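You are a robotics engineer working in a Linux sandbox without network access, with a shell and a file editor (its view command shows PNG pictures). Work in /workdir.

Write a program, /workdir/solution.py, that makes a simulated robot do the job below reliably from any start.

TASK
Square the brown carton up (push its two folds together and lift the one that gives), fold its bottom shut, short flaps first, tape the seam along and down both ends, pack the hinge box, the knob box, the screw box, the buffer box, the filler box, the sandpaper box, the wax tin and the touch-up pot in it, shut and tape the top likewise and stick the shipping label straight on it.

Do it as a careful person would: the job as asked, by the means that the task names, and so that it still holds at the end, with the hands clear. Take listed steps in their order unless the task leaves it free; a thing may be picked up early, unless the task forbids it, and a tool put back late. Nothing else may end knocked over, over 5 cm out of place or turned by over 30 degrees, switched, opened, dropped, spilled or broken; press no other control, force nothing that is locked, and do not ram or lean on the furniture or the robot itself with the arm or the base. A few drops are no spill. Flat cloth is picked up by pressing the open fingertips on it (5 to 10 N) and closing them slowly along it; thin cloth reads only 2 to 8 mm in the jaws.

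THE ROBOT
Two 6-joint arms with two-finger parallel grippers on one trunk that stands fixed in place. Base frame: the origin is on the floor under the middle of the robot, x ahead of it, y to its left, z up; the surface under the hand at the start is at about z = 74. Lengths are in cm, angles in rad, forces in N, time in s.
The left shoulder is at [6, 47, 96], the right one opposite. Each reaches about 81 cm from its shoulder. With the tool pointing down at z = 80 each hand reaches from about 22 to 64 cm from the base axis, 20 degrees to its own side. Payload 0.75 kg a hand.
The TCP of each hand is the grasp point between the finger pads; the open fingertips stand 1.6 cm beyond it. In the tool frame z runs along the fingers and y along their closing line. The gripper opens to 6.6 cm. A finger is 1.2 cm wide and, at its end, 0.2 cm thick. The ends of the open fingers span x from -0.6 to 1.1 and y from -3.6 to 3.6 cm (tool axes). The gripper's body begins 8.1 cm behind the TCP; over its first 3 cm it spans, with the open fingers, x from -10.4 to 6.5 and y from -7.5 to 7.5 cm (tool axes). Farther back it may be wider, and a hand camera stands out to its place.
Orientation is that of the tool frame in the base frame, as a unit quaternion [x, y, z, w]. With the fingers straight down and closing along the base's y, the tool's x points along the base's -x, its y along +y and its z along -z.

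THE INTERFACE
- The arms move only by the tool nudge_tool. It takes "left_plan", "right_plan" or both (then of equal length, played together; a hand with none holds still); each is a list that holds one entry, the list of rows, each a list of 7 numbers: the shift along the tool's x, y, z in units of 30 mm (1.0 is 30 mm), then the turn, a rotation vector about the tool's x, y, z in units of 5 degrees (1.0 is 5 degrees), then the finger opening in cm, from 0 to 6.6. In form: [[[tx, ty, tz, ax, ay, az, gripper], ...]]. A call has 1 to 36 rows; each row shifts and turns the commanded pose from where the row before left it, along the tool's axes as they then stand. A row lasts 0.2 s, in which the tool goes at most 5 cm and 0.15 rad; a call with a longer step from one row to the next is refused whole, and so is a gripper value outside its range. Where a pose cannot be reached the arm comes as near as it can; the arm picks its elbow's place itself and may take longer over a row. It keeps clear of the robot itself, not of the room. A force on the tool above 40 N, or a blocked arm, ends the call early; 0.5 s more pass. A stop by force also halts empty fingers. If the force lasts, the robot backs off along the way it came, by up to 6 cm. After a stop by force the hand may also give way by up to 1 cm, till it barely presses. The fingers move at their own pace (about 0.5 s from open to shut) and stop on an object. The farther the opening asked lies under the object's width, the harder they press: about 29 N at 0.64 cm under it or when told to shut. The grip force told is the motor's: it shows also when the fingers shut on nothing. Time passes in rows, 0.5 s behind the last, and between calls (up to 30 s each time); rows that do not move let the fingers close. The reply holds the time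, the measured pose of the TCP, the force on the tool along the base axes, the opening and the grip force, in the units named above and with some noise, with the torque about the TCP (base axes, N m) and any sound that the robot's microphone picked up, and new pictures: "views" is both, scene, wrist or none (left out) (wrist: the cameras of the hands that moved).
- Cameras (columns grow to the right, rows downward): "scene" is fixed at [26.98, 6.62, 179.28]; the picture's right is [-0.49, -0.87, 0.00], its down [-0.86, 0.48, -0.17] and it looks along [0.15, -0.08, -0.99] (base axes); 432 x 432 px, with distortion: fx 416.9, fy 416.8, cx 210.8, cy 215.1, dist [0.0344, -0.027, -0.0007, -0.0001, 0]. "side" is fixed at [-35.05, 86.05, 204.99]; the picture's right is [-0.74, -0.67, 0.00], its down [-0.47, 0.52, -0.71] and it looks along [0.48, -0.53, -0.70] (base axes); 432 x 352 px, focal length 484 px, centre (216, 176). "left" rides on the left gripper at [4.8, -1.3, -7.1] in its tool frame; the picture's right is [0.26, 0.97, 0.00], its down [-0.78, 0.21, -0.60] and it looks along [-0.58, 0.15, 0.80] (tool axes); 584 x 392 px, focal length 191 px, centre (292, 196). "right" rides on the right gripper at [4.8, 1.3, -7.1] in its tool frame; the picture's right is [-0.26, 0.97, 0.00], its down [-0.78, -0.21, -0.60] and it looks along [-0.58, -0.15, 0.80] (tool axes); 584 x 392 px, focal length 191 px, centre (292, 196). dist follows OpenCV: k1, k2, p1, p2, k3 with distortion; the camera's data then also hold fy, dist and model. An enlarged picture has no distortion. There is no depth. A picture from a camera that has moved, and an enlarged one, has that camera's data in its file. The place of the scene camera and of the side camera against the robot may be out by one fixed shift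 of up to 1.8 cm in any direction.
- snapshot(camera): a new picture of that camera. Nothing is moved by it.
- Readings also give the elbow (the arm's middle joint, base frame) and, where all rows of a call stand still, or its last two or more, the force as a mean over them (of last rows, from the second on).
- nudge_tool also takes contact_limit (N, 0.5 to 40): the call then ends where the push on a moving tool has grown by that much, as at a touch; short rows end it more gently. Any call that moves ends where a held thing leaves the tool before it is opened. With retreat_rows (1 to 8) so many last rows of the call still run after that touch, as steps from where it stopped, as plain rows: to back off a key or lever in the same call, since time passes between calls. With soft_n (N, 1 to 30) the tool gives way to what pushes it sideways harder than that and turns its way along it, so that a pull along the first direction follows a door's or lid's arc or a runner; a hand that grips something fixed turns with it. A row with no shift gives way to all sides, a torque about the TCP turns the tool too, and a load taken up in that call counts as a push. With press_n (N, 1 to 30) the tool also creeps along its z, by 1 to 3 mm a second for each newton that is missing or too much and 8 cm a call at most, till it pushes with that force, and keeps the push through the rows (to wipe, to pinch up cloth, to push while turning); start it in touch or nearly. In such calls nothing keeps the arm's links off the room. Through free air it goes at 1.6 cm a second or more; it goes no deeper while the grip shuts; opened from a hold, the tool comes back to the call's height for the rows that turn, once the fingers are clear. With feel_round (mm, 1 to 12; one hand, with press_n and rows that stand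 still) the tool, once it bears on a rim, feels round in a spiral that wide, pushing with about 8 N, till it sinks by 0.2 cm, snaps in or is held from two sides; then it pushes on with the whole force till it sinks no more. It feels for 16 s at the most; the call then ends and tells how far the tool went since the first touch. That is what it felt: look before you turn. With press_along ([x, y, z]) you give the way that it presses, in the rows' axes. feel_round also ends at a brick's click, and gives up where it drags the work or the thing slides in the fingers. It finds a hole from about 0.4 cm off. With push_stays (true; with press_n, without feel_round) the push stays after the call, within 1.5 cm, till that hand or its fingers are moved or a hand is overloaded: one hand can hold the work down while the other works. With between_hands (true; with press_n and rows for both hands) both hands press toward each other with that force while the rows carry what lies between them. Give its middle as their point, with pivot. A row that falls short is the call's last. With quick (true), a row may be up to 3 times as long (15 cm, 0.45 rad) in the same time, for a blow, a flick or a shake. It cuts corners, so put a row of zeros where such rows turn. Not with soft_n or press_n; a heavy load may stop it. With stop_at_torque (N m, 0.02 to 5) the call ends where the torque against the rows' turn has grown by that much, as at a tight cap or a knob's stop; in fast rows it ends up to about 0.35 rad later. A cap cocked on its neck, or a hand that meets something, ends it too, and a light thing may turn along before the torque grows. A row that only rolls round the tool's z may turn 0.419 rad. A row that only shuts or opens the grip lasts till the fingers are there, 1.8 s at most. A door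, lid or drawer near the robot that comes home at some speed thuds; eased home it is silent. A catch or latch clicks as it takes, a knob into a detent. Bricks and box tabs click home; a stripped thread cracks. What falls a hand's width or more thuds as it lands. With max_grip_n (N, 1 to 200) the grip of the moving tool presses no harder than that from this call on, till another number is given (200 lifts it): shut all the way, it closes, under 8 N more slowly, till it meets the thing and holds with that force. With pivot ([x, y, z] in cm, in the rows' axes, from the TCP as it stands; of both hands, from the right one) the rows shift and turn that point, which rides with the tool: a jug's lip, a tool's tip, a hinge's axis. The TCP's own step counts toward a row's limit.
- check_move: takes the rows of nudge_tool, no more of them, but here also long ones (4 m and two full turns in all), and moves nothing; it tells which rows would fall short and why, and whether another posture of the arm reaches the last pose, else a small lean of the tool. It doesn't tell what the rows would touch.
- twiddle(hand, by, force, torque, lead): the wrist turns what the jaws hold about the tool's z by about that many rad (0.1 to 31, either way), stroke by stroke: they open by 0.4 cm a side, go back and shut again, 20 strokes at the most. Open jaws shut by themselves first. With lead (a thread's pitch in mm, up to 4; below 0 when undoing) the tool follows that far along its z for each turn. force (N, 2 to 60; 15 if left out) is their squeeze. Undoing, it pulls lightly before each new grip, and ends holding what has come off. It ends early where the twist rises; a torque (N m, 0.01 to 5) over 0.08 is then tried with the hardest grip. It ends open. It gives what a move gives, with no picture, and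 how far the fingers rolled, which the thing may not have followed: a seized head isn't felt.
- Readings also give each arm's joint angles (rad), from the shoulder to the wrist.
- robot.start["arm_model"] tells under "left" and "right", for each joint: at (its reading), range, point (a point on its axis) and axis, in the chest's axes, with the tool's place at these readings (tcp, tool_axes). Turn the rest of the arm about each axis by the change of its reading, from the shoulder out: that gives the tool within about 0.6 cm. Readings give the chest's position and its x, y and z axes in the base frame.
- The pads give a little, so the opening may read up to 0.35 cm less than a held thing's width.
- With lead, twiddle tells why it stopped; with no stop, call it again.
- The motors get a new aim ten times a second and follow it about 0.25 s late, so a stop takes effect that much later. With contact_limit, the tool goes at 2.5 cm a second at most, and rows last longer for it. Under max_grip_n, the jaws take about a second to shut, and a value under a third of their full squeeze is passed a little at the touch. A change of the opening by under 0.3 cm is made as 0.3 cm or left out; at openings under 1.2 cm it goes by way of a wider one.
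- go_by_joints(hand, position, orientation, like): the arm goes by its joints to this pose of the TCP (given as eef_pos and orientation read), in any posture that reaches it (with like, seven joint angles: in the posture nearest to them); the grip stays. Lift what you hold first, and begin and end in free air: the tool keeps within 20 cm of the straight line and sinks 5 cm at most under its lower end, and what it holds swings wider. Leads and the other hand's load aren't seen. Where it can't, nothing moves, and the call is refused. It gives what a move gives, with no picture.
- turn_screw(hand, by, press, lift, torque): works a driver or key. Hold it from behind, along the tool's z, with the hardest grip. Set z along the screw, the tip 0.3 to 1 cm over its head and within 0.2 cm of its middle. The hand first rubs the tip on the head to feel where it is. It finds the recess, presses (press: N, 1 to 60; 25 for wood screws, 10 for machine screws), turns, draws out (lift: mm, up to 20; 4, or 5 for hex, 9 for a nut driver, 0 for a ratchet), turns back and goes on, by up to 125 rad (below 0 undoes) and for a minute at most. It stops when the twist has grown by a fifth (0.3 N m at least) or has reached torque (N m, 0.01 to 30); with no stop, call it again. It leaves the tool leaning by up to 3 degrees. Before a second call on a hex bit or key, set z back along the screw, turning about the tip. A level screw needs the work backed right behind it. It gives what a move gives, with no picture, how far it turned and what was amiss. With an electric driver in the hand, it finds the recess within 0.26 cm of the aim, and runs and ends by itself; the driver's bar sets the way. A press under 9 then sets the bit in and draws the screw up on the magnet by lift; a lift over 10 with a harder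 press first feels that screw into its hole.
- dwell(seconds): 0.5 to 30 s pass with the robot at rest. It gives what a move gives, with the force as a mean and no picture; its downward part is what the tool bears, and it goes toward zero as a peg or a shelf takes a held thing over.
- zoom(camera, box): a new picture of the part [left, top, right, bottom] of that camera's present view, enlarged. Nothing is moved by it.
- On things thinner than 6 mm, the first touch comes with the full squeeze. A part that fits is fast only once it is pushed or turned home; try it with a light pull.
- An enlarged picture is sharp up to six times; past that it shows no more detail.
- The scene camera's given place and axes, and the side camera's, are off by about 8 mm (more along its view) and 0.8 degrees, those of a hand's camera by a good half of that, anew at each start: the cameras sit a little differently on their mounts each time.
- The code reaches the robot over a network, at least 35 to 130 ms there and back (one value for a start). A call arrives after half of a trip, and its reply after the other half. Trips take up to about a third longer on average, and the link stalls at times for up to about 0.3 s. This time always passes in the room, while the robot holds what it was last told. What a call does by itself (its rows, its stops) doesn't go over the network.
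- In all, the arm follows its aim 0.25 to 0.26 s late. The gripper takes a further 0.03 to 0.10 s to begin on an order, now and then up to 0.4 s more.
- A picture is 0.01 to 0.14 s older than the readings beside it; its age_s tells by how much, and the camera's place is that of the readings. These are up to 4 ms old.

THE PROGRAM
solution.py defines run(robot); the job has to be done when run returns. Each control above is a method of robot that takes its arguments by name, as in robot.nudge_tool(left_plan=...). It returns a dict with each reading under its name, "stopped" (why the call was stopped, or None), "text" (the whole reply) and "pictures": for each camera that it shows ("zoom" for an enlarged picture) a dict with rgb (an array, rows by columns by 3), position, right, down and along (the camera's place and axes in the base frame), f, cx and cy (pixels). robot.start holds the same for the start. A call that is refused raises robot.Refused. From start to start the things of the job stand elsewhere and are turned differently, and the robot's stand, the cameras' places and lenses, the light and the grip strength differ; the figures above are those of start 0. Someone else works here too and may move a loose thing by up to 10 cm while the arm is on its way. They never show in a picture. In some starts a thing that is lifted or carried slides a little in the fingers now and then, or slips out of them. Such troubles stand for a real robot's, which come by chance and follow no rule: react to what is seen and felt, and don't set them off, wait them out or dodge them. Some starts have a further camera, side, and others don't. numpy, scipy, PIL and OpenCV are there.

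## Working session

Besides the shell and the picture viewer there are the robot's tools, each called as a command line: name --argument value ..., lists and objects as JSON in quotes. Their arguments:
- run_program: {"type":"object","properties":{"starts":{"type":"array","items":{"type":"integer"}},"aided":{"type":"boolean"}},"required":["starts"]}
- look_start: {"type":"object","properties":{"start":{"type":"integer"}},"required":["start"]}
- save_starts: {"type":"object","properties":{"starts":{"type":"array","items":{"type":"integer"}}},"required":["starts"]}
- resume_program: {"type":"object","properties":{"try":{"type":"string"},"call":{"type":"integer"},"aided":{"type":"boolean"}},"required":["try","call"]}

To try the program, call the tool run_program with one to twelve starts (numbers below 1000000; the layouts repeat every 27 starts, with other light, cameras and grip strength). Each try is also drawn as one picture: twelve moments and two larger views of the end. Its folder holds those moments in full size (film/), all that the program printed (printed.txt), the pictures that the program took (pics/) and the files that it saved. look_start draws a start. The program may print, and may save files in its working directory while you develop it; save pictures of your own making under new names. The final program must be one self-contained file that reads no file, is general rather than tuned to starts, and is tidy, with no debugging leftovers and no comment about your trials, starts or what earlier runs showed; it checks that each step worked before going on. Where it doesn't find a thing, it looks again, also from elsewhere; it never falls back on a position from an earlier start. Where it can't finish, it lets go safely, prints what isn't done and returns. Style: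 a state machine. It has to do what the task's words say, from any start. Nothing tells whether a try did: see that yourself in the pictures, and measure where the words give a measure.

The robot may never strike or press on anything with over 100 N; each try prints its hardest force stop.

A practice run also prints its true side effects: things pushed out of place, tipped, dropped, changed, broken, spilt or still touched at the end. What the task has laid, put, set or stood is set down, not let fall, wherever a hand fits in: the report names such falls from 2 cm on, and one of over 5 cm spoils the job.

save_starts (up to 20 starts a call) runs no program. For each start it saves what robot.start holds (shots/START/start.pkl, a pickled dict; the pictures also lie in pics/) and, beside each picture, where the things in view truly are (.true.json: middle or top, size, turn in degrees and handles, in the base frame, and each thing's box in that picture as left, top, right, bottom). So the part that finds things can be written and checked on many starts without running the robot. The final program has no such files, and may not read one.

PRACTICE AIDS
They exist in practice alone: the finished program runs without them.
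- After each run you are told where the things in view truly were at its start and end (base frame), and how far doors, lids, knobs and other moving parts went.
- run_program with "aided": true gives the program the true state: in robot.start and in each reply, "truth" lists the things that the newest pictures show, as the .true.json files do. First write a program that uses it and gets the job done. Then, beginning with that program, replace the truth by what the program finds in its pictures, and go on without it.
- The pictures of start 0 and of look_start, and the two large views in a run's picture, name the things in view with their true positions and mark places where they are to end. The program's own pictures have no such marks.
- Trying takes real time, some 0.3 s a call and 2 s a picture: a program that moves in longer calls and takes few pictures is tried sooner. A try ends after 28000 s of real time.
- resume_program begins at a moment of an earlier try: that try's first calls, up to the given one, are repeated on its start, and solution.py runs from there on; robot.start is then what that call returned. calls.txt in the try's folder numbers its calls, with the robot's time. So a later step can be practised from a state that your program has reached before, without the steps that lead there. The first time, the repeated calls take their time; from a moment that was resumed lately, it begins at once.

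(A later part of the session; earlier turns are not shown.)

```bash
cd /workdir; sed -n 420,770p src/e_job.py
```

```text
        else:
            self.clamp_short_flaps(LEFT, RIGHT)
        stance, first = self.carton.stance, self.carton.top
        self.carton = goal = Carton(stance, *self.work.p[:2], heading(self.work.R[:, 0]), 0, 85, 85, 0, 0)
        lift = 0.8 * EZ * (stance == BOTTOM_UP)
        tops = [first.toward(goal.top, part) + lift * (part < 1) for part in np.linspace(0.1, 1, 10)]
        self.push(**{hand: [top @ first.inv() @ arm.goal for top in tops] for hand, arm in self.arms.items()}, spin=3)
        self.robot.dwell(seconds=15 if stance == UPRIGHT else 4)
        self.jaws(left=5, right=5)
        self.push(**{hand: [arm.goal + 4 * EZ, arm.goal + goal.top.R @ vec(0, -3 * SIDE[hand], 15)]
                     for hand, arm in self.arms.items()}, speed=2)
        self.measure_carton(goal, goal.folded(20, 85, 0, 0), goal.folded(85, 20, 0, 0))
        return self.next_fold()

    def fold_long(self):
        """Creases both long flaps over the short ones."""
        top = self.carton.top
        first = dict(zip((RIGHT, LEFT), np.clip(self.carton.flaps[2:], -15, 40)))
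        for hand in SIDE:
            self.travel(hand, long_pusher(top, hand, first[hand], 3, shift=(0, -9 * SIDE[hand], 5)), 6.4)
        self.go(**{hand: long_pusher(top, hand, first[hand], 1.5) for hand in SIDE})
        self.push(**{hand: [long_pusher(top, hand, angle) for angle in np.linspace(first[hand], 95, 8)] for hand in SIDE}, speed=1.2)
        self.robot.dwell(seconds=10)
        self.push(**{hand: [*(long_pusher(top, hand, angle) for angle in (75, 60, 45)),
                            long_pusher(top, hand, 40, 1, shift=(0, -7 * SIDE[hand], 5))] for hand in SIDE}, speed=2)
        self.measure_carton(self.carton.folded(88, 88, 50, 50), loose=(0, 0, 12, 12))
        return self.next_fold()

    def fetch_gun(self):
        """Takes the tape gun by its handle; it swings in the fingers till it hangs against them."""
        arm, planned = self.arms[RIGHT], self.gun.pose
        grip = plan_gun_grip(planned, self.gun_home, self.obstacles(self.gun))
        self.travel(RIGHT, planned @ grip + 13 * EZ, 5)
        self.locate(self.gun, self.see(RIGHT))
        if max(self.gun.pose.gap(planned)[0] - 2, self.gun.pose.gap(planned)[1] - 8) > 0:
            return "fetch_gun"
        grasp = self.gun.pose @ grip
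        self.travel(RIGHT, grasp + 6 * EZ, 5)
        self.motion.settle(RIGHT)
        self.go(right=grasp, speed=1.2)
        self.jaws(right=0)
        if not self.holds(RIGHT, 1.6, 3):
            raise Trouble("the fingers missed the tape gun")
        self.on_bench.remove(self.gun)
        self.taken = self.gun, RIGHT, self.gun_home @ grip
        arm.load = GUN_HANGING.inv() @ GUN
        self.push(right=[grasp + self.gun.pose.R @ vec(-4, 0, up) for up in (12, 18)], speed=1.2)
        self.travel(RIGHT, gun_at(self.carton.top, -18, -3 * (self.carton.stance == BOTTOM_UP), -25) @ GUN_HANGING)
        self.motion.settle(RIGHT)
        self.hanging = self.measure_gun()
        return "tape"

    def measure_gun(self):
        tool = self.arms[RIGHT].pose
        target = tool @ GUN_HANGING.inv() @ ((ROLL + ROLLER) / 2)
        views = self.see(RIGHT) + self.look_at(LEFT, target, [target + self.carton.top.R @ vec(x, 30, z) for x in (0, 10) for z in (8, 16)])
        hanging, match = fit_hanging_gun(views, self.gun, tool, GUN_HANGING)
        if match < FOUND or hanging.gap(GUN_HANGING)[1] > 20:
            raise Trouble("the tape gun does not hang right")
        return hanging

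    def tape(self):
        """Rolls the tape up one end wall, along the seam and down the other; each length is heard to leave the roll."""
        top, left, heard = self.carton.top, self.arms[LEFT], self.motion.heard
        heard.clear()

        def roll(*way, speed=0.8):
            self.push(right=[gun_at(top, *step) @ self.hanging for step in way], speed=speed, spin=5)

        def stick(count, y, z, lean, normal, depth):
            for more, along in ((0, 0), (0.4, 0), (0.9, 0), (1.4, 0), (1, 0.8), (1, -0.7), (2, 0)):
                roll((*(vec(y, z) - vec(*normal) * (depth + more) + vec(normal[1], -normal[0]) * along), lean))
                if heard["rip"] >= count:
                    return depth + min(more, 0.5)
            raise Trouble("the tape does not stick")

        self.travel(LEFT, seam_holder(top, 10), OPEN)
        self.push(left=seam_holder(top, -1.8))
        lean = plan_tape_start(top, self.obstacles(self.carton))
        roll((-17, -2, lean), (-15.3, -3.8, lean), speed=2)
        depth = stick(1, -13.6, -3.8, lean, (-1, 0), 1.3)
        roll((-14, -3, lean), (-14, -0.7, lean))
        stick(2, -13.6, -0.7, lean, (-1, 0), depth)
        roll((-14.5, 0, lean + 5), (-14.5, 3.3, -20), (-10.8, 3.3, -15), speed=1.4)
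        depth = 1.2
        for k in range(TAPE_CELLS - 4):
            if k == 5:
                self.go(left=[left.goal + 5 * EZ, left.goal + top.R @ vec(3, 2, 7), long_pusher(top, LEFT, 90, 3, 3)])
                self.push(left=long_pusher(top, LEFT, 90, -2.8, 3))
            depth = stick(3 + k, -10.8 + 2.7 * k, 1.5, -15 + 0.47 * k * k, (0, 1), depth)
        roll((11.5, 2.5, 25), (15, 2.5, 50), (14.7, -0.7, 58), speed=1.4)
        depth = stick(TAPE_CELLS - 1, 13.6, -0.7, 58, (1, 0), 1.3)
        roll((13.8, -1, 58), (13.8, -3.6, 58))
        depth = stick(TAPE_CELLS, 13.6, -3.6, 58, (1, 0), depth)
        for lean in (45, 38, 30, 22):
            roll((13.6 - depth, -3.8, lean))
            if heard["snap"]:
                break
        else:
            raise Trouble("the tape does not tear off")
        roll((16, -4, lean), (16, 4, 20), speed=1.5)
        self.carton = self.carton.folded(90, 90, 90, 90)
        self.tick("taping the {}")
        self.push(left=[left.goal + 5 * EZ, left.goal + vec(-3, 16, 14)], right=[gun_at(top, 8, 6, 10) @ self.hanging], speed=3)
        return "return_gun"

    def return_gun(self):
        """Lays the gun back; it turns level again as it comes down."""
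        self.park(LEFT)
        grasp = self.taken[2]
        self.travel(RIGHT, grasp + 17 * EZ)
        self.push(right=[grasp + 11.5 * EZ, grasp])
        self.arms[RIGHT].load = self.taken = None
        self.jaws(right=5)
        self.gun.pose = self.gun_home
        self.on_bench.append(self.gun)
        self.push(right=grasp + 13 * EZ, speed=2.5)
        self.locate(self.gun, self.see(RIGHT))
        return "check_seam"

    def check_seam(self):
        self.measure_carton(self.carton.folded(90, 90, 88, 88), self.carton.folded(90, 90, 50, 50), loose=(0, 0, 12, 12))
        if min(self.carton.flaps[2:]) < 62:
            raise Trouble("the seam is open")
        self.carton = self.carton.folded(90, 90, 90, 90)
        return "turn_over" if self.carton.stance == BOTTOM_UP else "take_label"

    def turn_over(self):
        """Squeezes the carton between both hands, turns it upright and sets it down for packing."""
        self.make_room()
        left, right = self.arms.values()
        bottom, goal, middle, out = self.carton.top @ Pose(R=ry(180)), self.packing, Pose((0, 0, 6.5)), -0.9

        def carry(*steps, **options):
            nonlocal out
            way = [squeezers(pose, out, *style) for pose, *style in steps]
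            self.push(**{hand: [poses[hand] for poses in way] for hand in SIDE}, **options)
            strain = np.linalg.norm(left.tip - right.tip) - np.linalg.norm(left.goal.ahead(TIP).p - right.goal.ahead(TIP).p)
            out += np.clip((self.squeeze() - 18) / 60 + (strain - 2.1) / 4, -0.4, 0.4)

        for hand, pose in squeezers(bottom, 4, 1).items():
            self.travel(hand, pose + 8 * EZ, 5)
        self.go(**squeezers(bottom, 1.8, 1))
        self.motion.settle(LEFT, RIGHT)
        for _ in range(2):
            carry((bottom, 1), speed=0.8)
        lifted = bottom @ middle + 1.8 * EZ
        swung = Pose((*goal.p[:2], lifted.p[2]), goal.R @ ry(180))
        high = Pose((*goal.p[:2], TABLE + 20), swung.R)
        carry((lifted @ middle.inv(), 1))
        for parts in np.linspace(0.1, 1, 10).reshape(2, -1):
            carry(*[(lifted.toward(swung, part) @ middle.inv(), 1 - part) for part in parts], speed=1.5, spin=5)
        carry((high @ middle.inv(),), speed=1.5)
        self.carton = Carton(UPRIGHT, *goal.p[:2], heading(goal.R[:, 0]))
        for angles in np.arange(10, 181, 10).reshape(2, -1):
            carry(*[(high @ Pose(R=ry(angle)) @ middle.inv(),) for angle in angles], speed=3)
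        carry((goal + 6.5 * EZ,), speed=1.5)
        for parts in np.linspace(1 / 6, 1, 6).reshape(2, -1):
            carry(*[(goal + (6.5 - 4.5 * part) * EZ, 0, part) for part in parts], speed=1.5, spin=4)
        sag = (left.pose.p - left.goal.p + right.pose.p - right.goal.p) / 2
        carry((goal + (0.3 * EZ - sag), 0, 1), speed=0.8)
        self.push(**squeezers(goal, 1.8, 0, 1), speed=0.8)
        self.go(**squeezers(goal + 12 * EZ, 7, 0, 1))
        self.measure_carton(self.carton)
        self.tick("turning the carton over")
        return "pack"

    def squeeze(self):
        left, right = self.arms.values()
        return (left.force - right.force) @ unit(left.tip - right.tip) / 2

    def free_places(self, item):
        """The slots left for the item, each with its place in the carton; the last flat item goes on the hinge box."""
        for slot in SLOTS[item.name]:
            if slot == ON_TOP and len(self.packed) == len(self.items) - 1 and slot not in self.filled:
                x, y, _ = np.clip(self.packed["hinge box"].p, (2, -1.5, 0), (4.2, 1.5, 0))
                yield slot, (x - 0.5, y, FLOOR + self.items["hinge box"].height)
            elif slot != ON_TOP and slot not in self.filled:
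                yield slot, (slot[0], slot[1] * (11.1 - item.length / 2), FLOOR)

    def pack(self):
        """Packs the next item that can be taken well: the flat ones go under the short flaps, the tall ones between."""
        waiting = [self.items[name] for name in SLOTS if name not in self.packed]
        if not waiting:
            self.tick("packing")
            self.measure_carton(self.carton)
            return "fold_short"
        plans = []
        for item in waiting:
            obstacles, places = self.obstacles(item), list(self.free_places(item))
            picks = places and pick_options(item, obstacles)
            plans += [(*plan_packing(item, picks, self.carton.foot, place, obstacles), item, slot, place) for slot, place in places]
            if any(plan[0] > 2.5 for plan in plans):
                break
        merit, pick, style, item, slot, place = max(plans, key=lambda plan: plan[0])
        fresh = {plan[3] for plan in plans} - self.moved
        if merit < 0.5 and fresh or pick is None:
            self.moved.add(self.set_aside(fresh or waiting))
        elif self.pick(item, *pick):
            self.stow(item, pick, place, style)
            self.filled.add(slot)
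        return "pack"

    def stow(self, item, pick, place, style):
        hand, foot = pick.hand, self.carton.foot
        over, inside, release = way_into(foot, hand, place, in_slot(foot, item, place, *style) @ item_grip(item, pick.pitch))
        self.travel(hand, over)
        self.push(**{hand: inside}, speed=2)
        self.motion.settle(hand)
        self.push(**{hand: release + 0.3 * EZ}, speed=1.2)
        self.let_go(item, hand, 1.2)
        item.pose = foot @ Pose(place, rz(90))
        self.packed[item.name] = foot.inv() @ item.pose
        self.push(**{hand: [inside, over]}, speed=2)
        self.check_stowed(item, hand)

    def check_stowed(self, item, hand):
        pose, match = refit(self.see(hand), item)
        if match > FOUND:
            self.packed[item.name] = self.carton.foot.inv() @ pose

    def take_label(self):
        """Pinches the label's free end and lifts it off the feeder."""
        self.park(LEFT)
        target = self.label.pose @ self.label.mark
        self.locate(self.label, self.look_at(RIGHT, target, eyes_above(RIGHT, target, 20)))
        feeder = self.label.blocks()[:1]
        swing, pitch = plan_label(self.label.pose, self.carton.top, self.obstacles(self.label, self.carton) + feeder,
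                                  self.carton.blocks())[1]
        sheet = self.label.pose + FEEDER_HIGH * EZ
        pinch, back = label_tool(sheet, swing, pitch), sheet.R @ rz(swing) @ -EX
        self.travel(RIGHT, pinch + 3.5 * back + 6 * EZ, 2.5, 1)
        self.go(right=pinch + 3.5 * back, speed=2)
        self.motion.settle(RIGHT)
        self.go(right=pinch, speed=1)
        self.jaws(right=0)
        self.push(right=pinch + 1.5 * EZ, speed=0.6)
        self.push(right=[pinch + back + 5 * EZ, pinch + 4 * back + 12 * EZ], speed=1.2)
        self.on_bench.remove(self.label)
        self.fixed += feeder
        self.label_swing = swing
        return "lay_label"

    def lay_label(self):
        """Lowers the label's drooping far end onto the top, lays the rest after it and draws the fingers off."""
        sheet = label_place(self.carton.top)

        def tool(*step):
            return label_tool(sheet, self.label_swing, *step)

        self.push(right=tool(15, 12, 1.2), speed=2)
        self.motion.settle(RIGHT)
        self.see(RIGHT)
        self.push(right=[tool(*step) for step in LABEL_WAY[:2]], speed=1.2)
        self.push(right=[tool(*step) for step in LABEL_WAY[2:]], speed=0.6, spin=3)
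        self.arms[RIGHT].grip = 1.4
        self.motion.move(right=[tool(25, 1.1)] * 3, free=False)
        self.push(right=tool(*LABEL_OFF[0]), speed=0.5)
        self.push(right=[tool(*step) for step in LABEL_OFF[1:]], speed=1.5)
        return "press_label"

    def press_label(self):
        """Presses the label down from end to end and looks that it lies straight."""
        top = self.carton.top
        sheet = self.find_laid_label()
        self.park(LEFT)
        dabs = [sheet @ tip_at((x, 0, 0), axes(-EZ, sheet.R.T @ top.R @ -EX)) for x in (4, 0, -4)]
        self.travel(RIGHT, dabs[0] + 5 * EZ, 2.6)
        for dab in dabs:
            self.go(right=dab + 1.5 * EZ, speed=2)
            self.push(right=[dab + -1.1 * EZ] * 3, speed=0.8)
            self.push(right=dab + 1.5 * EZ)
        self.go(right=dabs[-1] + 8 * EZ)
        if abs(wrap(heading((top.inv() @ self.find_laid_label()).R[:, 1]), 90)) > 10:
            raise Trouble("the label lies askew")
        self.tick("labelling")
        return "finish"

    def find_laid_label(self):
        laid, target = Label(), self.carton.top @ vec(3, 0, 0)
        laid.pose = label_place(self.carton.top) + -FEEDER_HIGH * EZ
        pose, match = refit(self.look_at(LEFT, target, eyes_above(LEFT, target, 26)), laid)
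        if match < FOUND:
            self.on_bench.append(self.label)
            self.label_swing = None
            raise Trouble("the label is not on the carton")
        return pose + FEEDER_HIGH * EZ

    def finish(self):
        self.park(RIGHT, LEFT)
        return "done"

    def unhand(self):
        """Lays back what a hand still holds and takes both hands clear."""
        thing, holder, grasp = self.taken or (None, None, None)
        if thing and not self.holds(holder, 1.2, OPEN):
            self.arms[holder].load = self.taken = holder = None
            self.on_bench.append(thing)
            self.lost.append(thing)
        self.pinching = False
        free = [hand for hand in SIDE if hand != holder]
        self.jaws(**{hand: np.clip(round(self.arms[hand].opening + 1.2, 1), 3, OPEN) for hand in free})
        for hand in SIDE:
            self.draw_back(hand)
        self.park(*free)
        if holder and thing is self.gun:
            self.return_gun()
        elif holder:
            self.put_down(thing, holder, grasp, thing.pose)
        self.park(*SIDE)

    def recover(self):
        """After trouble: frees the hands and finds out anew where things are."""
        if self.clutter is None:
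            return "survey"
        self.unhand()
        while self.lost:
            self.locate(self.lost[0])
            self.lost.pop(0)
        if self.carton is not None:
            return "assess"
        self.locate(self.blank)
        return "clear"

    def give_up(self):
        """Lets go safely."""
        if self.clutter is not None:
            self.unhand()
        return "done"


MOST_VISITS = {"survey": 2, "clear": 12, "pack": 40, "assess": 16, "recover": 14, "fold_short": 8, "give_up": 3}


def run(robot):
    job, state, visits = Job(robot), "survey", Counter()
    while state != "done":
        visits[state] += 1
        if visits[state] > MOST_VISITS.get(state, 6):
            state = "done" if state == "give_up" else "give_up"
            continue
        try:
            state = getattr(job, state)()
        except (Trouble, robot.Refused) as trouble:
            print(f"{state}: {trouble}")
            state = state if state == "give_up" else "recover"
    print("Not done: " + ", ".join(job.undone) if job.undone else "The carton is packed, sealed and labelled.")
```

```bash
cd /workdir; cat src/d_plan.py
```

```text
# ---------------------------------------------------------------- rating ways

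BENCH_TOP = Block("bench", Pose((70, 0, TABLE - 4)), (48, 100, 4))
STAND = Block("robot's stand", Pose((0, 0, 70)), (15.5, 70, 13.5))
SLEEVE = 3.2 * np.vstack([np.eye(3), -np.eye(3)])
PLENTY = 4.0


def clearance(points, obstacles):
    """The least distance of the points from the obstacles, PLENTY at most."""
    low, high, least = points.min(axis=0) - PLENTY, points.max(axis=0) + PLENTY, PLENTY
    for obstacle in obstacles:
        if (obstacle.low < high).all() and (obstacle.high > low).all():
            near = points[((points > obstacle.low - least) & (points < obstacle.high + least)).all(axis=1)]
            least = max(-1, min(least, obstacle.distance(near).min(initial=PLENTY)))
    return least


def arm_points(hand, q, opening, load=None):
    elbow, wrist, tool = chain(hand, q)
    forearm = (np.linspace(elbow, wrist, 9)[:, None] + SLEEVE).reshape(-1, 3)
    return np.vstack([tool @ hull(opening), forearm, *([] if load is None else [tool @ load])])


def arm_blocks(arm):
    elbow, wrist, tool = chain(arm.hand, arm.q)
    parts = [fingers(arm.grip), *BODY.values(), *([] if arm.load is None else [arm.load])]
    forearm = Block("other arm", Pose((elbow + wrist) / 2, axes(wrist - elbow, EZ + 0.1 * EX)), (3.5, 3.5, FOREARM / 2))
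    return [forearm] + [Block.around("other arm", tool, part) for part in parts]


def ease(q):
    """Degrees left before the arm is at a limit, stretched, folded or straight in its wrist."""
    return min(slack(q), abs(q[4]) - 12, 165 - q[2], q[2] - 36)


def soft(share):
    """A merit that is full at 1 and falls steeply under 0.3."""
    return min(share, 1) - 4 * max(0.3 - share, 0)


def rate(hand, poses, opening=0, obstacles=(), posture=0, enough=1.5):
    """The merit of a row of tool poses, 2 at best and under 0 if the arm or the room hardly allow them."""
    path = [postures(hand, poses[0])[0][posture]]
    for pose in poses[1:]:
        path.append(inverse(hand, pose, path[-1]))
    least = min(map(ease, path))
    if least < -3:
        return 5 * least / 8 - 6
    room = min(clearance(arm_points(hand, q, opening), obstacles) for q in path) if obstacles else PLENTY
    merits = soft(least / 8), soft(room / enough)
    return sum(merits) if min(merits) > 0 else min(merits) + min(max(merits), 0)


def best_of(options, merit):
    """The highest merit among the options, and that option."""
    return max(((merit(*option), option) for option in options), key=lambda pair: pair[0])


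def joint_line(*stops):
    path = []
    for a, b in zip(stops, stops[1:]):
        path += list(np.linspace(a, b, int(np.max(np.abs(b - a) / vec(4, 4, 5, 7, 7, 8))) + 2)[1:])
    return path


def raised(hand, q, height):
    """The posture with the wrist at least so high and the tool turned the same."""
    _, wrist, tool = chain(hand, q)
    out = wrist - shoulder(hand)
    up = max(out[2], height - shoulder(hand)[2])
    inward = min(1, np.sqrt(max(56 ** 2 - up ** 2, 0)) / np.hypot(*out[:2]))
    return np.clip(inverse(hand, tool + (np.r_[out[:2] * inward, up] - out), q), JOINT_LOW + 5, JOINT_HIGH - 5)


def route(arm, goal, obstacles):
    """A path of joint angles to the goal that keeps clear of the obstacles."""
    hand, start = arm.hand, arm.aim + arm.offsets

    def room(q):
        return clearance(arm_points(hand, q, arm.grip, arm.load), obstacles)

    def shortfall(path):
        ends = [forward(hand, q).p for q in (start, goal)]
        for q in path:
            away = [np.linalg.norm(forward(hand, q).p - end) for end in ends]
            yield min(2.2, *(have - 0.3 + cm / 6 for have, cm in zip(end_room, away))) - room(q)

    def detours():
        yield []
        for height in (104, 110, 116, 123, 130):
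            up, down = raised(hand, start, height), raised(hand, goal, height)
            yield from ([up], [down], [up, down])
        dice = np.random.default_rng(0)
        for _ in range(120):
            height = dice.uniform(105, 132)
            middle = start + (goal - start) * dice.uniform(0, 1, 6) + dice.normal(0, 1, 6) * vec(14, 10, 12, 12, 14, 0)
            yield [raised(hand, q, height) for q in (start, np.clip(middle, JOINT_LOW + 8, JOINT_HIGH - 15), goal)]

    end_room, least, best = (room(start), room(goal)), np.inf, None
    for stops in detours():
        path, worst = joint_line(start, *stops, goal), 0
        for lack in shortfall(path):
            worst = max(worst, lack)
            if worst >= least:
                break
        else:
            least, best = worst, path
            if worst == 0:
                break
    if least > 2:
        raise Trouble(f"the {hand} arm has no free way")
    return best


# ---------------------------------------------------------------- looking

def stance(x, y, z, head, pitch, roll=0):
    return tip_at((x, y, z), rz(head) @ ry(-pitch) @ DOWN @ rz(roll))


SURVEY = [(stance(31, 15, 103, -30, -5), stance(31, -15, 103, 30, -5)),
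          (stance(34, 32, 106, 5, 0), stance(36, -42, 102, -10, 0)),
          (stance(47, 28, 106, -70, 35, -45), stance(48, -36, 104, 80, 35, 50)),
          (stance(55, 17, 99, -10, 18), stance(58, -26, 99, 10, 18)),
          (stance(44, 13, 95, 25, 8), stance(44, -14, 95, -25, 8)),
          (stance(30, 14, 92, -15, 50), stance(30, -14, 92, 15, 50)),
          (stance(24, 20, 112, 25, 30, 40), stance(24, -20, 112, -25, 30, -40)),
          (stance(38, 11, 110, -75, 30), stance(38, -11, 110, 75, 30))]
PARKED = {hand: stance(28, -33 * side, 110, 50 * side, 0) for hand, side in SIDE.items()}
LENS, CLEAR_VIEW = vec(4.8, 0, -7.1), 9


def vantage(arm, target, eyes, obstacles):
    """The merit and pose of the best way to have the target in clear view from one of these places."""
    def pose(eye, roll):
        R = axes(target - eye, shoulder(arm.hand) - eye - 20 * EZ) @ rz(roll) @ ry(CLEAR_VIEW)
        return Pose(eye - R @ LENS, R)

    def merit(eye, roll):
        change = np.abs(postures(arm.hand, pose(eye, roll))[0][0] - arm.q).max()
        return rate(arm.hand, [pose(eye, roll)], OPEN, obstacles, enough=PLENTY) - change / 400

    value, option = best_of(product(eyes, range(-90, 91, 30)), merit)
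    return value, pose(*option)


def eyes_above(hand, target, distance):
    home = heading(shoulder(hand) - target)
    return [target + rz(home + aside) @ ry(lean) @ EZ * distance for lean in (10, 30, 50) for aside in (-40, 0, 40)]


# ---------------------------------------------------------------- squaring and standing up

class Squaring:
    """The left fingers stop fold A while the right ones lead fold C up and over, so far that the carton springs
    back to square; on the way it is pushed `shift` to the right. A flat carton (`start` 0) only gives if the tips
    of the shut fingers squeeze it right on its two crease lines; one that gapes is taken in the open fork."""

    STOPPED, LAST = 92, 142
    CREASES = {LEFT: 0.25, RIGHT: 0.9}

    def __init__(self, blank, start, shift, x=0.0):
        self.blank, self.start, self.shift, self.x = blank, start, shift, x
        self.stop_style, self.lead_style = (27, 27, 0), (22, 0)
        self.gap, self.squeeze = (4.0, 0.8) if start else (0, 3.3)
        self.heights = dict(self.CREASES)

    def frame(self, angle):
        return self.blank @ Pose((0, -self.shift * ramp(angle, np.clip(self.start, 30, 60), 85), 0))

    def carton(self, angle, reached=0):
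        frame = self.frame(max(angle, reached))
        return Carton(LYING, *(frame @ vec(0, -2 * WIDE * cosd(angle), 0))[:2], heading(frame.R[:, 0]), 90 - angle)

    def press(self, angle):
        """How far each hand aims into the carton."""
        return np.interp(angle, (12, 30, 50), (self.squeeze / 2, 0.8, 0.4))

    def stop(self, angle, out=None):
        least, most, pitch = self.stop_style
        R = ry(-pitch * ramp(angle, 20, 60)) @ rx(-np.clip(angle - 43, least, most)) @ DOWN
        _, y, z = (tip_at((0, 0, 0), R) @ hull(0)).T
        inside = (-y - z / np.tan(np.radians(max(angle, 20))))[z < 2 * WIDE * sind(max(angle, 20))].max()
        out = max(inside, 0.2) + (-self.press(angle) if out is None else out)
        height = np.interp(angle, (15, 40), (self.heights[LEFT], self.heights[LEFT] - 0.3))
        return self.frame(angle) @ tip_at((self.x, FOLD_A + out, height), R)

    def lead(self, angle, out=None, reached=0):
        tilt, pitch = self.lead_style
        along = vec(0, -cosd(angle), sind(angle))
        ridge = vec(self.x, HINGE_B, 0.3) + 17.1 * along
        if self.start:
            tilt = np.interp(angle, (40, 90, 150), (28 + tilt, 30, 10))
            inner = 1 / cosd(tilt) if angle + tilt < 90 else cosd(tilt) + sind(tilt) * cosd(angle) / sind(angle)
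            R = ry(-pitch) @ rx(tilt) @ DOWN
            sunk = np.interp(angle, (45, 80, 110, 140), (0, 1, 1, 0.3))
            tip = ridge + vec(0, self.gap * inner, -sunk) - R[:, 1] * self.gap / 2
        else:
            R = ry(-pitch * ramp(angle, 30, 90)) @ rx(np.interp(angle, (30, 90, 150), (tilt, 24, 18))) @ DOWN
            tip = ridge + vec(0, -0.2, np.interp(angle, (0, 6), (self.heights[RIGHT] - 0.3, 0)))
            tip += unit(vec(self.x, FOLD_A, 0.3) - ridge) * (self.press(angle) if out is None else -out)
            tip -= along * np.interp(angle, (8, 40, 85, 105, 135), (0, 0.4, 0.9, 0.9, 0.2))
        return self.frame(max(angle, reached)) @ tip_at(tip, R)

    def angles(self, last, step):
        return np.linspace(self.start, last, int((last - self.start) / step) + 2)

    def stop_way(self):
        beside = self.stop(self.start, 1.3) + -self.CREASES[LEFT] * EZ
        return [beside + 7 * EZ, beside, *map(self.stop, self.angles(self.STOPPED, 16))]

    def lead_way(self):
        beside = self.lead(self.start).ahead(-1.5) if self.start else self.lead(0, 1.3) + -self.CREASES[RIGHT] * EZ
        above = beside.ahead(-3) + 3 * EZ if self.start else beside + 7 * EZ
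        return [above, beside, *map(self.lead, self.angles(self.LAST, 20))]

    def sweep(self):
        angles = self.angles(self.LAST + 3, 10)
        return np.vstack([self.carton(max(a, 3)).points() for a in angles] + [self.carton(60, self.LAST).points()])

    def room(self):
        """The points near the bench that the carton and the hands pass through."""
        hands = [pose @ hull(0) for pose in self.stop_way()[1::2]] + [self.lead_way()[1] @ hull(self.gap)]
        points = np.vstack([self.sweep(), *hands])
        return points[points[:, 2] < TABLE + 9]

    def choose_styles(self, obstacles):
        def left(*style):
            self.stop_style = style
            return rate(LEFT, self.stop_way(), 0, obstacles, enough=1.2) + (style[0] + style[1]) / 200 - style[2] / 100

        def right(*style):
            self.lead_style = style
            return rate(RIGHT, self.lead_way(), self.gap, obstacles) + style[0] / 40 - style[1] / 100 - 0.5

        tilts = [(27, 40), (27, 27)] + [(14, 36), (14, 20), (4, 20)] * bool(self.start)
        a, self.stop_style = best_of([(*tilt, pitch) for tilt in tilts for pitch in (0, 15)], left)
        b, self.lead_style = best_of(product((22, 14, 9) if self.start else (27, 20), (0, 12, 24, 34)), right)
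        return min(a, b) + (a + b) / 4


def plan_squaring(blank, start, obstacles, goods=(), slide=False):
    """The merit and the plan. The goods can be set aside and, with `slide`, the flat carton be slid to a better
    place first; it should come to lie where both arms work well."""
    def place(pull, push, shift):
        plan = Squaring(blank @ Pose((-pull, push, 0)), start, shift)
        x, y, _ = plan.frame(plan.LAST).p
        room = plan.room()
        effort = (pull + push) / 15 + 0.5 * bool(pull + push) + shift / 60
        effort += 0.4 * sum(clearance(room, good.blocks()) < 0.9 for good in goods)
        return 1.5 * soft(clearance(room, obstacles) / 1.4) - abs(x - 40) / 25 - abs(y + 10) / 25 - effort, plan

    slides = product((0, 3, 6, 9), (0, 2.5, 4.5, 6.5)) if slide else [(0, 0)]
    places = [place(*way, shift) for way in slides for shift in range(0, 10 if start else 25, 3)]
    plans = [(merit - abs(x) / 20, Squaring(plan.blank, start, plan.shift, x))
             for merit, plan in sorted(places, key=lambda pair: -pair[0])[:8] for x in (0, -2.5, 2)]
    return max(((merit + plan.choose_styles(obstacles), plan) for merit, plan in plans), key=lambda pair: pair[0])


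def plan_sliding(blank, goal, obstacles):
    """The hand and its way that drag the flat carton along under the open fingertips."""
    def way(hand, roll, pitch):
        R = ry(-pitch) @ DOWN @ rz(roll)
        return [pose @ tip_at((0, HINGE_B + 3.5, 0), R) for pose in (blank, blank.toward(goal, 1.25))]

    options = product(SIDE, (0, -45, 45, -90, 90), (0, 15))
    option = best_of(options, lambda *o: rate(o[0], [way(*o)[0] + 7 * EZ, *way(*o)], 5, obstacles) - abs(o[1]) / 300 - o[2] / 30)[1]
    return option[0], way(*option)


def end_tool(hand, tilt):
    """The tool closing across the seam, tilted from straight down to point away from this hand's end."""
    return axes((0, SIDE[hand] * sind(tilt), -cosd(tilt)), (0, -SIDE[hand], 0))


class Standing:
    """The left hand pinches the upper long flap of the lying carton and stands the carton on its other flaps."""

    MIDDLE = Pose((0, 0, -HIGH))

    def __init__(self, carton, goal, swing, lift, early):
        self.carton, self.goal, self.lift, self.early = carton, goal, lift, early
        self.pinch = Pose((WIDE, 1, 7.4), end_tool(LEFT, swing))
        self.held = flap_pose(Pose(), 0, 1, -4) @ flap_pose(Pose(), 0, 1, 0).inv() @ self.pinch

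    def approach(self):
        grasp = self.carton.top @ self.pinch
        return [grasp + self.carton.foot.R @ vec(-4.5, 2.5, 0.4), grasp]

    def tops(self):
        first, last = self.carton.top @ self.MIDDLE + self.lift * EZ, self.goal.top @ self.MIDDLE + 5 * EZ
        return [Pose(first.toward(last, min(1, part * self.early)).p, first.toward(last, part).R) @ self.MIDDLE.inv()
                for part in np.linspace(0, 1, 11)]

    def carry(self):
        return [top @ self.held for top in self.tops()]

    def merit(self, obstacles):
        body = self.carton.top.inv() @ self.carton.points()
        room = min(clearance(top @ body, obstacles) for top in self.tops())
        return min(rate(LEFT, [*self.approach(), *self.carry(), self.goal.top @ self.pinch], 4, obstacles), 2 * soft(room / 2.5))


def plan_standing(carton, work, obstacles):
    def plan(swing, lift, early, yaw):
        return Standing(carton, Carton(BOTTOM_UP, *work.p[:2], yaw), swing, lift, early)

    merit, option = best_of(product((35, 25, 45, 55), (10, 13), (1, 2.5), (45, 35)),
                            lambda *o: plan(*o).merit(obstacles) - abs(o[0] - 35) / 100 - o[1] / 100 - o[2] / 50 + o[3] / 100)
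    return merit, plan(*option)


# ---------------------------------------------------------------- flaps and tape

SHORT_ARC = [(6 * sind(a) - 0.3 * cosd(a), 6 * cosd(a) + 0.2 * sind(a)) for a in range(0, 61, 10)] + \
            [(5.3, 2), (5.3, 1), (5.2, 0), (4.8, -1), (4.3, -2.5), (3.6, -4)]


def short_pusher(carton, hand, inward, up, gap=6.4, squared=0.0):
    """The inner fingertip so far in from this hand's short flap's hinge; the outer finger straddles the wall."""
    side = SIDE[hand]
    hinge = Pose((WIDE, -side * LONG, 0), rz(-carton.shear * (1 - squared))) @ Pose((-WIDE, 0, 0), rz(90 - 90 * side))
    return carton.top @ hinge @ tip_at((2.5, inward - gap / 2, up), ry(-15) @ DOWN)


def long_pusher(top, hand, angle, out=0.0, radius=6.3, shift=(0, 0, 0)):
    """The open fingertips on this hand's long flap."""
    side = -SIDE[hand]
    flap = flap_pose(top, 0, side, angle)
    tilt, twist = (45, np.interp(angle, (0, 80), (-28, 0))) if hand == LEFT else (33, 0)
    R = turn(flap.R[:, 0], twist) @ top.R @ rz(90 + 90 * side) @ ry(-tilt) @ DOWN
    return tip_at(flap @ vec(0.5 + out, 0, radius) + top.R @ shift, R)


def seam_holder(top, up):
    """The open left hand, a finger on each long flap."""
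    return top @ tip_at((0, 7, up), end_tool(LEFT, 35))


GUN_GRIP = Pose((-4.1, -1.7, GUN_HIGH - 0.55), DOWN @ rz(180))
GUN_HANGING = Pose((-4.6, -1.7, -0.7), axes((0.78, 0, -0.625), (0.6, 0, 0.8)))
TAPE_CELLS, ROLLER_OFF = 13, vec(-0.3, -0.6, 0.7)


def gun_at(top, y, z, lean):
    """The gun with its roller on the seam at y and z, its handle leaning toward +y."""
    R = rx(-lean) @ np.c_[-EZ, -EY, -EX]
    return top @ Pose(vec(0, y, z) + ROLLER_OFF - R @ ROLLER, R)


def plan_gun_grip(gun, home, obstacles):
    """The tool's pose in the gun's frame for taking it where it lies and laying it back at `home`."""
    def grip(twist, pitch):
        return Pose(GUN_GRIP.p, ry(-pitch) @ rz(twist) @ GUN_GRIP.R)

    def merit(twist, pitch):
        way = [grip(twist, pitch) + up for up in (vec(0, 0, 0), 5 * EZ, vec(-4, 0, 14))]
        reach = min(rate(RIGHT, [place @ pose for pose in way], 5, obstacles) for place in (gun, home))
        return reach - abs(twist) / 20 - abs(pitch) / 30

    return grip(*best_of(product((0, -6, 6, -12, 12), (0, -8, 8)), merit)[1])


def plan_tape_start(top, obstacles):
    """How far the gun may lean out at the first end wall."""
    def merit(lean):
        return min(0.8, *(clearance(gun_at(top, -15.3, z, lean) @ GUN, obstacles) for z in (-4, 0))) - lean / 100

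    return best_of(product((-40, -35, -30, -25)), merit)[1][0]


# ---------------------------------------------------------------- turning over

def squeezers(bottom, out, aslant=0.0, steep=0.0):
    """Both hands on the end walls; `bottom` lies in the taped bottom, z toward the top."""
    poses = {}
    for hand, swing, pitch in ((LEFT, 41 * aslant, 25 * steep - 12 * aslant), (RIGHT, 19 * aslant, 22 * steep)):
        side, lean = SIDE[hand], rx(-SIDE[hand] * pitch) @ rz(swing)
        up = EZ * 2.5 * (1 if pitch >= 0 else -1)
        tip = vec(0, -side * (LONG + out + 0.5 * abs(sind(swing))), 6.4) + up - lean @ up
        poses[hand] = bottom @ tip_at(tip, lean @ axes((0, side, 0), EX))
    return poses


def needed_room(work, packing):
    """Points that the carton and the hands pass just over the bench once the carton stands."""
    outline = patch(-WIDE, WIDE, -LONG, LONG) + 1.5 * EZ
    points = [work.toward(packing, part) @ outline for part in np.linspace(0, 1, 8)]
    points += [pose @ hull(5) for out in (0, 1.8) for pose in squeezers(packing, out, 0, 1).values()]
    points = np.vstack(points)
    return points[points[:, 2] < TABLE + 6]


# ---------------------------------------------------------------- goods

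FLOOR, HOVER = 0.6, 6.0
LONG_ENDS, SHORT_ENDS, ON_TOP = [(3.5, 1), (3.5, -1)], [(-3.5, 1), (-3.5, -1)], (3, 0)
SLOTS = {"filler box": LONG_ENDS, "sandpaper box": LONG_ENDS, "buffer box": [*SHORT_ENDS, ON_TOP],
         "wax tin": [*SHORT_ENDS, ON_TOP], "screw box": [*SHORT_ENDS, ON_TOP], "hinge box": [(3.7, 0)],
         "knob box": [(-3.7, 0.3), (-3.7, -0.3)], "touch-up pot": [(-3.7, 0.3), (-3.7, -0.3)]}
Pick = namedtuple("Pick", "hand pitch yaw lean")


def item_grip(item, pitch, yaw=0.0, lean=0.0):
    """The tool in the item's frame, closing across its width."""
    R = rz(yaw) @ rx(lean) @ ry(-pitch) @ DOWN
    tips = max(0.6 + 2.6 * abs(sind(lean)), item.height - 2.3) + 0.3 * abs(sind(pitch))
    return Pose(EZ * (tips - TIP * R[2, 2]) + R[:, 1] * R[2, 1] * (item.height / 2 - tips - TIP) - 0.25 * R[:, 0], R)


def wide_for(item, spare=2.2):
    return round(min(OPEN, item.width + spare), 1)


def pick_options(item, obstacles):
    """For each hand and pitch, the best way to take the item with its merit, best first."""
    period = 15 if item.round else 90 if item.length < item.width + 0.5 else 180
    found = []
    for hand, pitch in product(SIDE, range(-48, 49, 6)):
        def merit(yaw, off, lean):
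            grasp = item.pose @ item_grip(item, pitch, yaw + off, lean)
            above = [grasp, grasp + 4 * EZ]
            return rate(hand, above, wide_for(item, 2.2 + abs(off) / 20), obstacles, enough=1.2) - abs(off) / 30 - abs(lean) / 15

        value, style = best_of(product(range(0, 360, period), [0] if item.round else (0, -12, 12, -24, 24), [0]), merit)
        if value < 0.8 and not item.round:
            value, style = best_of(product(range(0, 360, period), (0, -12, 12, -24, 24), (0, -9, 9, -17, 17)), merit)
        if value > -2.5:
            found.append((value - abs(pitch) / 80, Pick(hand, pitch, style[0] + style[1], style[2])))
    return sorted(found, reverse=True)


def in_slot(foot, item, place, facing, lean, nod):
    """The held item's frame at its place; it leans so that the hand stays between the flaps."""
    x, y, z = place
    R = ry(-np.sign(x) * lean) @ rz(-90 * facing) @ ry(-nod)
    return foot @ Pose((x, y, z + item.width / 2 * sind(lean) + item.length / 2 * abs(sind(nod))), R)


def way_into(foot, hand, place, release):
    """Tool poses from over the carton's flaps down to the release."""
    over = Pose(foot @ vec(0, place[1] * 0.3, 24), release.R)
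    for _ in range(10):
        if ease(postures(hand, over)[0][0]) < 4:
            over = Pose(over.p, turn(np.cross(EZ, shoulder(hand) - over.p), 4) @ over.R)
    return [over, release + (8.5 - place[2]) * EZ, release]


def plan_packing(item, picks, foot, place, obstacles):
    """The merit, the best of the picks and the way of holding the item at its place (facing, lean, nod)."""
    def merit(pick, facing, lean, nod):
        release = in_slot(foot, item, place, facing, lean, nod) @ item_grip(item, pick.pitch)
        way = [release + (8.5 - place[2]) * part * EZ for part in (0, 0.5, 1)]
        return rate(pick.hand, way, wide_for(item, 1.2), obstacles, enough=0.7) - abs(nod) / 25 - lean / 100

    found = (-np.inf, None, None)
    for taking, pick in picks:
        if taking + 1.85 + min(taking, 1.85) > found[0]:
            placing, style = best_of(product([pick], (1, -1), (15, 19, 23), (0, -8, 8, -14, 14)), merit)
            found = max(found, (taking + placing + min(taking, placing), pick, style[1:]), key=lambda one: one[0])
    return found


def plan_setting_aside(item, busy, clutter, obstacles):
    """The merit, the pick and the held item's frame at a free place, away from the `busy` points."""
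    places = np.mgrid[24:66:1.5, -60:44:1.5, TABLE + 1:TABLE + 2].reshape(3, -1).T
    free = np.min([cKDTree(busy[:, :2]).query(places[:, :2])[0] + 0.5, clutter.margin(places) + 1,
                   *(obstacle.distance(places) for obstacle in obstacles)], axis=0) - np.hypot(item.length, item.width) / 2

    found = (-np.inf, None, None)
    for taking, pick in pick_options(item, obstacles)[:10]:
        stretch = np.linalg.norm((places - shoulder(pick.hand))[:, :2], axis=1)
        liking = 1.5 * np.minimum(free / 2.5, 1) - np.maximum(stretch - 52, 0) / 14 - np.maximum(26 - stretch, 0) / 10
        liking -= np.linalg.norm(places - item.pose.p, axis=1) / 150
        liking[(free < 0.3) | (stretch > 57 + 20 * abs(sind(pick.pitch)))] = -np.inf
        for _ in range(5):
            k = liking.argmax()
            if taking + 2 + min(taking, 2) + liking[k] <= found[0]:
                break
            spot, outward = places[k, :2], heading(places[k] - shoulder(pick.hand))

            def merit(aside):
                release = on_table(*spot, outward + aside) @ item_grip(item, pick.pitch)
                return rate(pick.hand, [release, release + 4 * EZ], wide_for(item), obstacles) - abs(wrap(aside, 180)) / 90

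            placing, (aside,) = best_of(product(range(-180, 180, 30)), merit)
            found = max(found, (taking + placing + min(taking, placing) + liking[k], pick, on_table(*spot, outward + aside)),
                        key=lambda one: one[0])
            liking[np.linalg.norm(places - places[k], axis=1) < 5] = -np.inf
    return found


# ---------------------------------------------------------------- the label

LABEL_WAY = [(15, 6, 1.2), (15, 4.3, 1.2), (17, 3, 0.55), (21, 1.5, 0.1), (25, 0.5, 0)]
LABEL_OFF = [(25, 1.1, -2), (27, 2.5, -3.5), (38, 7, -3.5)]


def label_tool(sheet, swing, pitch, up=0.0, ahead=0.0):
    """The tool that pinches the free end of a label lying at `sheet`."""
    return sheet @ tip_at((1.5 - LABEL_LONG + ahead, 0, up), rz(swing) @ ry(pitch) @ axes(EX, EY))


def label_place(top):
    return top @ Pose((3.8, 0, 0.3), rz(-90))


def plan_label(label, top, obstacles, carton):
    """The merit, and the swing and pitch at which the right hand takes the label."""
    sheet = label + FEEDER_HIGH * EZ

    def merit(swing, pitch):
        pinch = label_tool(sheet, swing, pitch)
        back = sheet.R @ rz(swing) @ -EX
        laying = [label_tool(label_place(top), swing, *step) for step in ((15, 10, 1.2), *LABEL_WAY[::4], *LABEL_OFF)]
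        return min(rate(RIGHT, [pinch + 3.5 * back, pinch, pinch + 4 * back + 11 * EZ], 2.5, obstacles + carton, 1, 1.0),
                   rate(RIGHT, laying, 0, obstacles, 1)) - abs(swing) / 80 - abs(pitch - 15) / 50

    return best_of(product(range(-30, 51, 10), (15, 21, 27)), merit)
```

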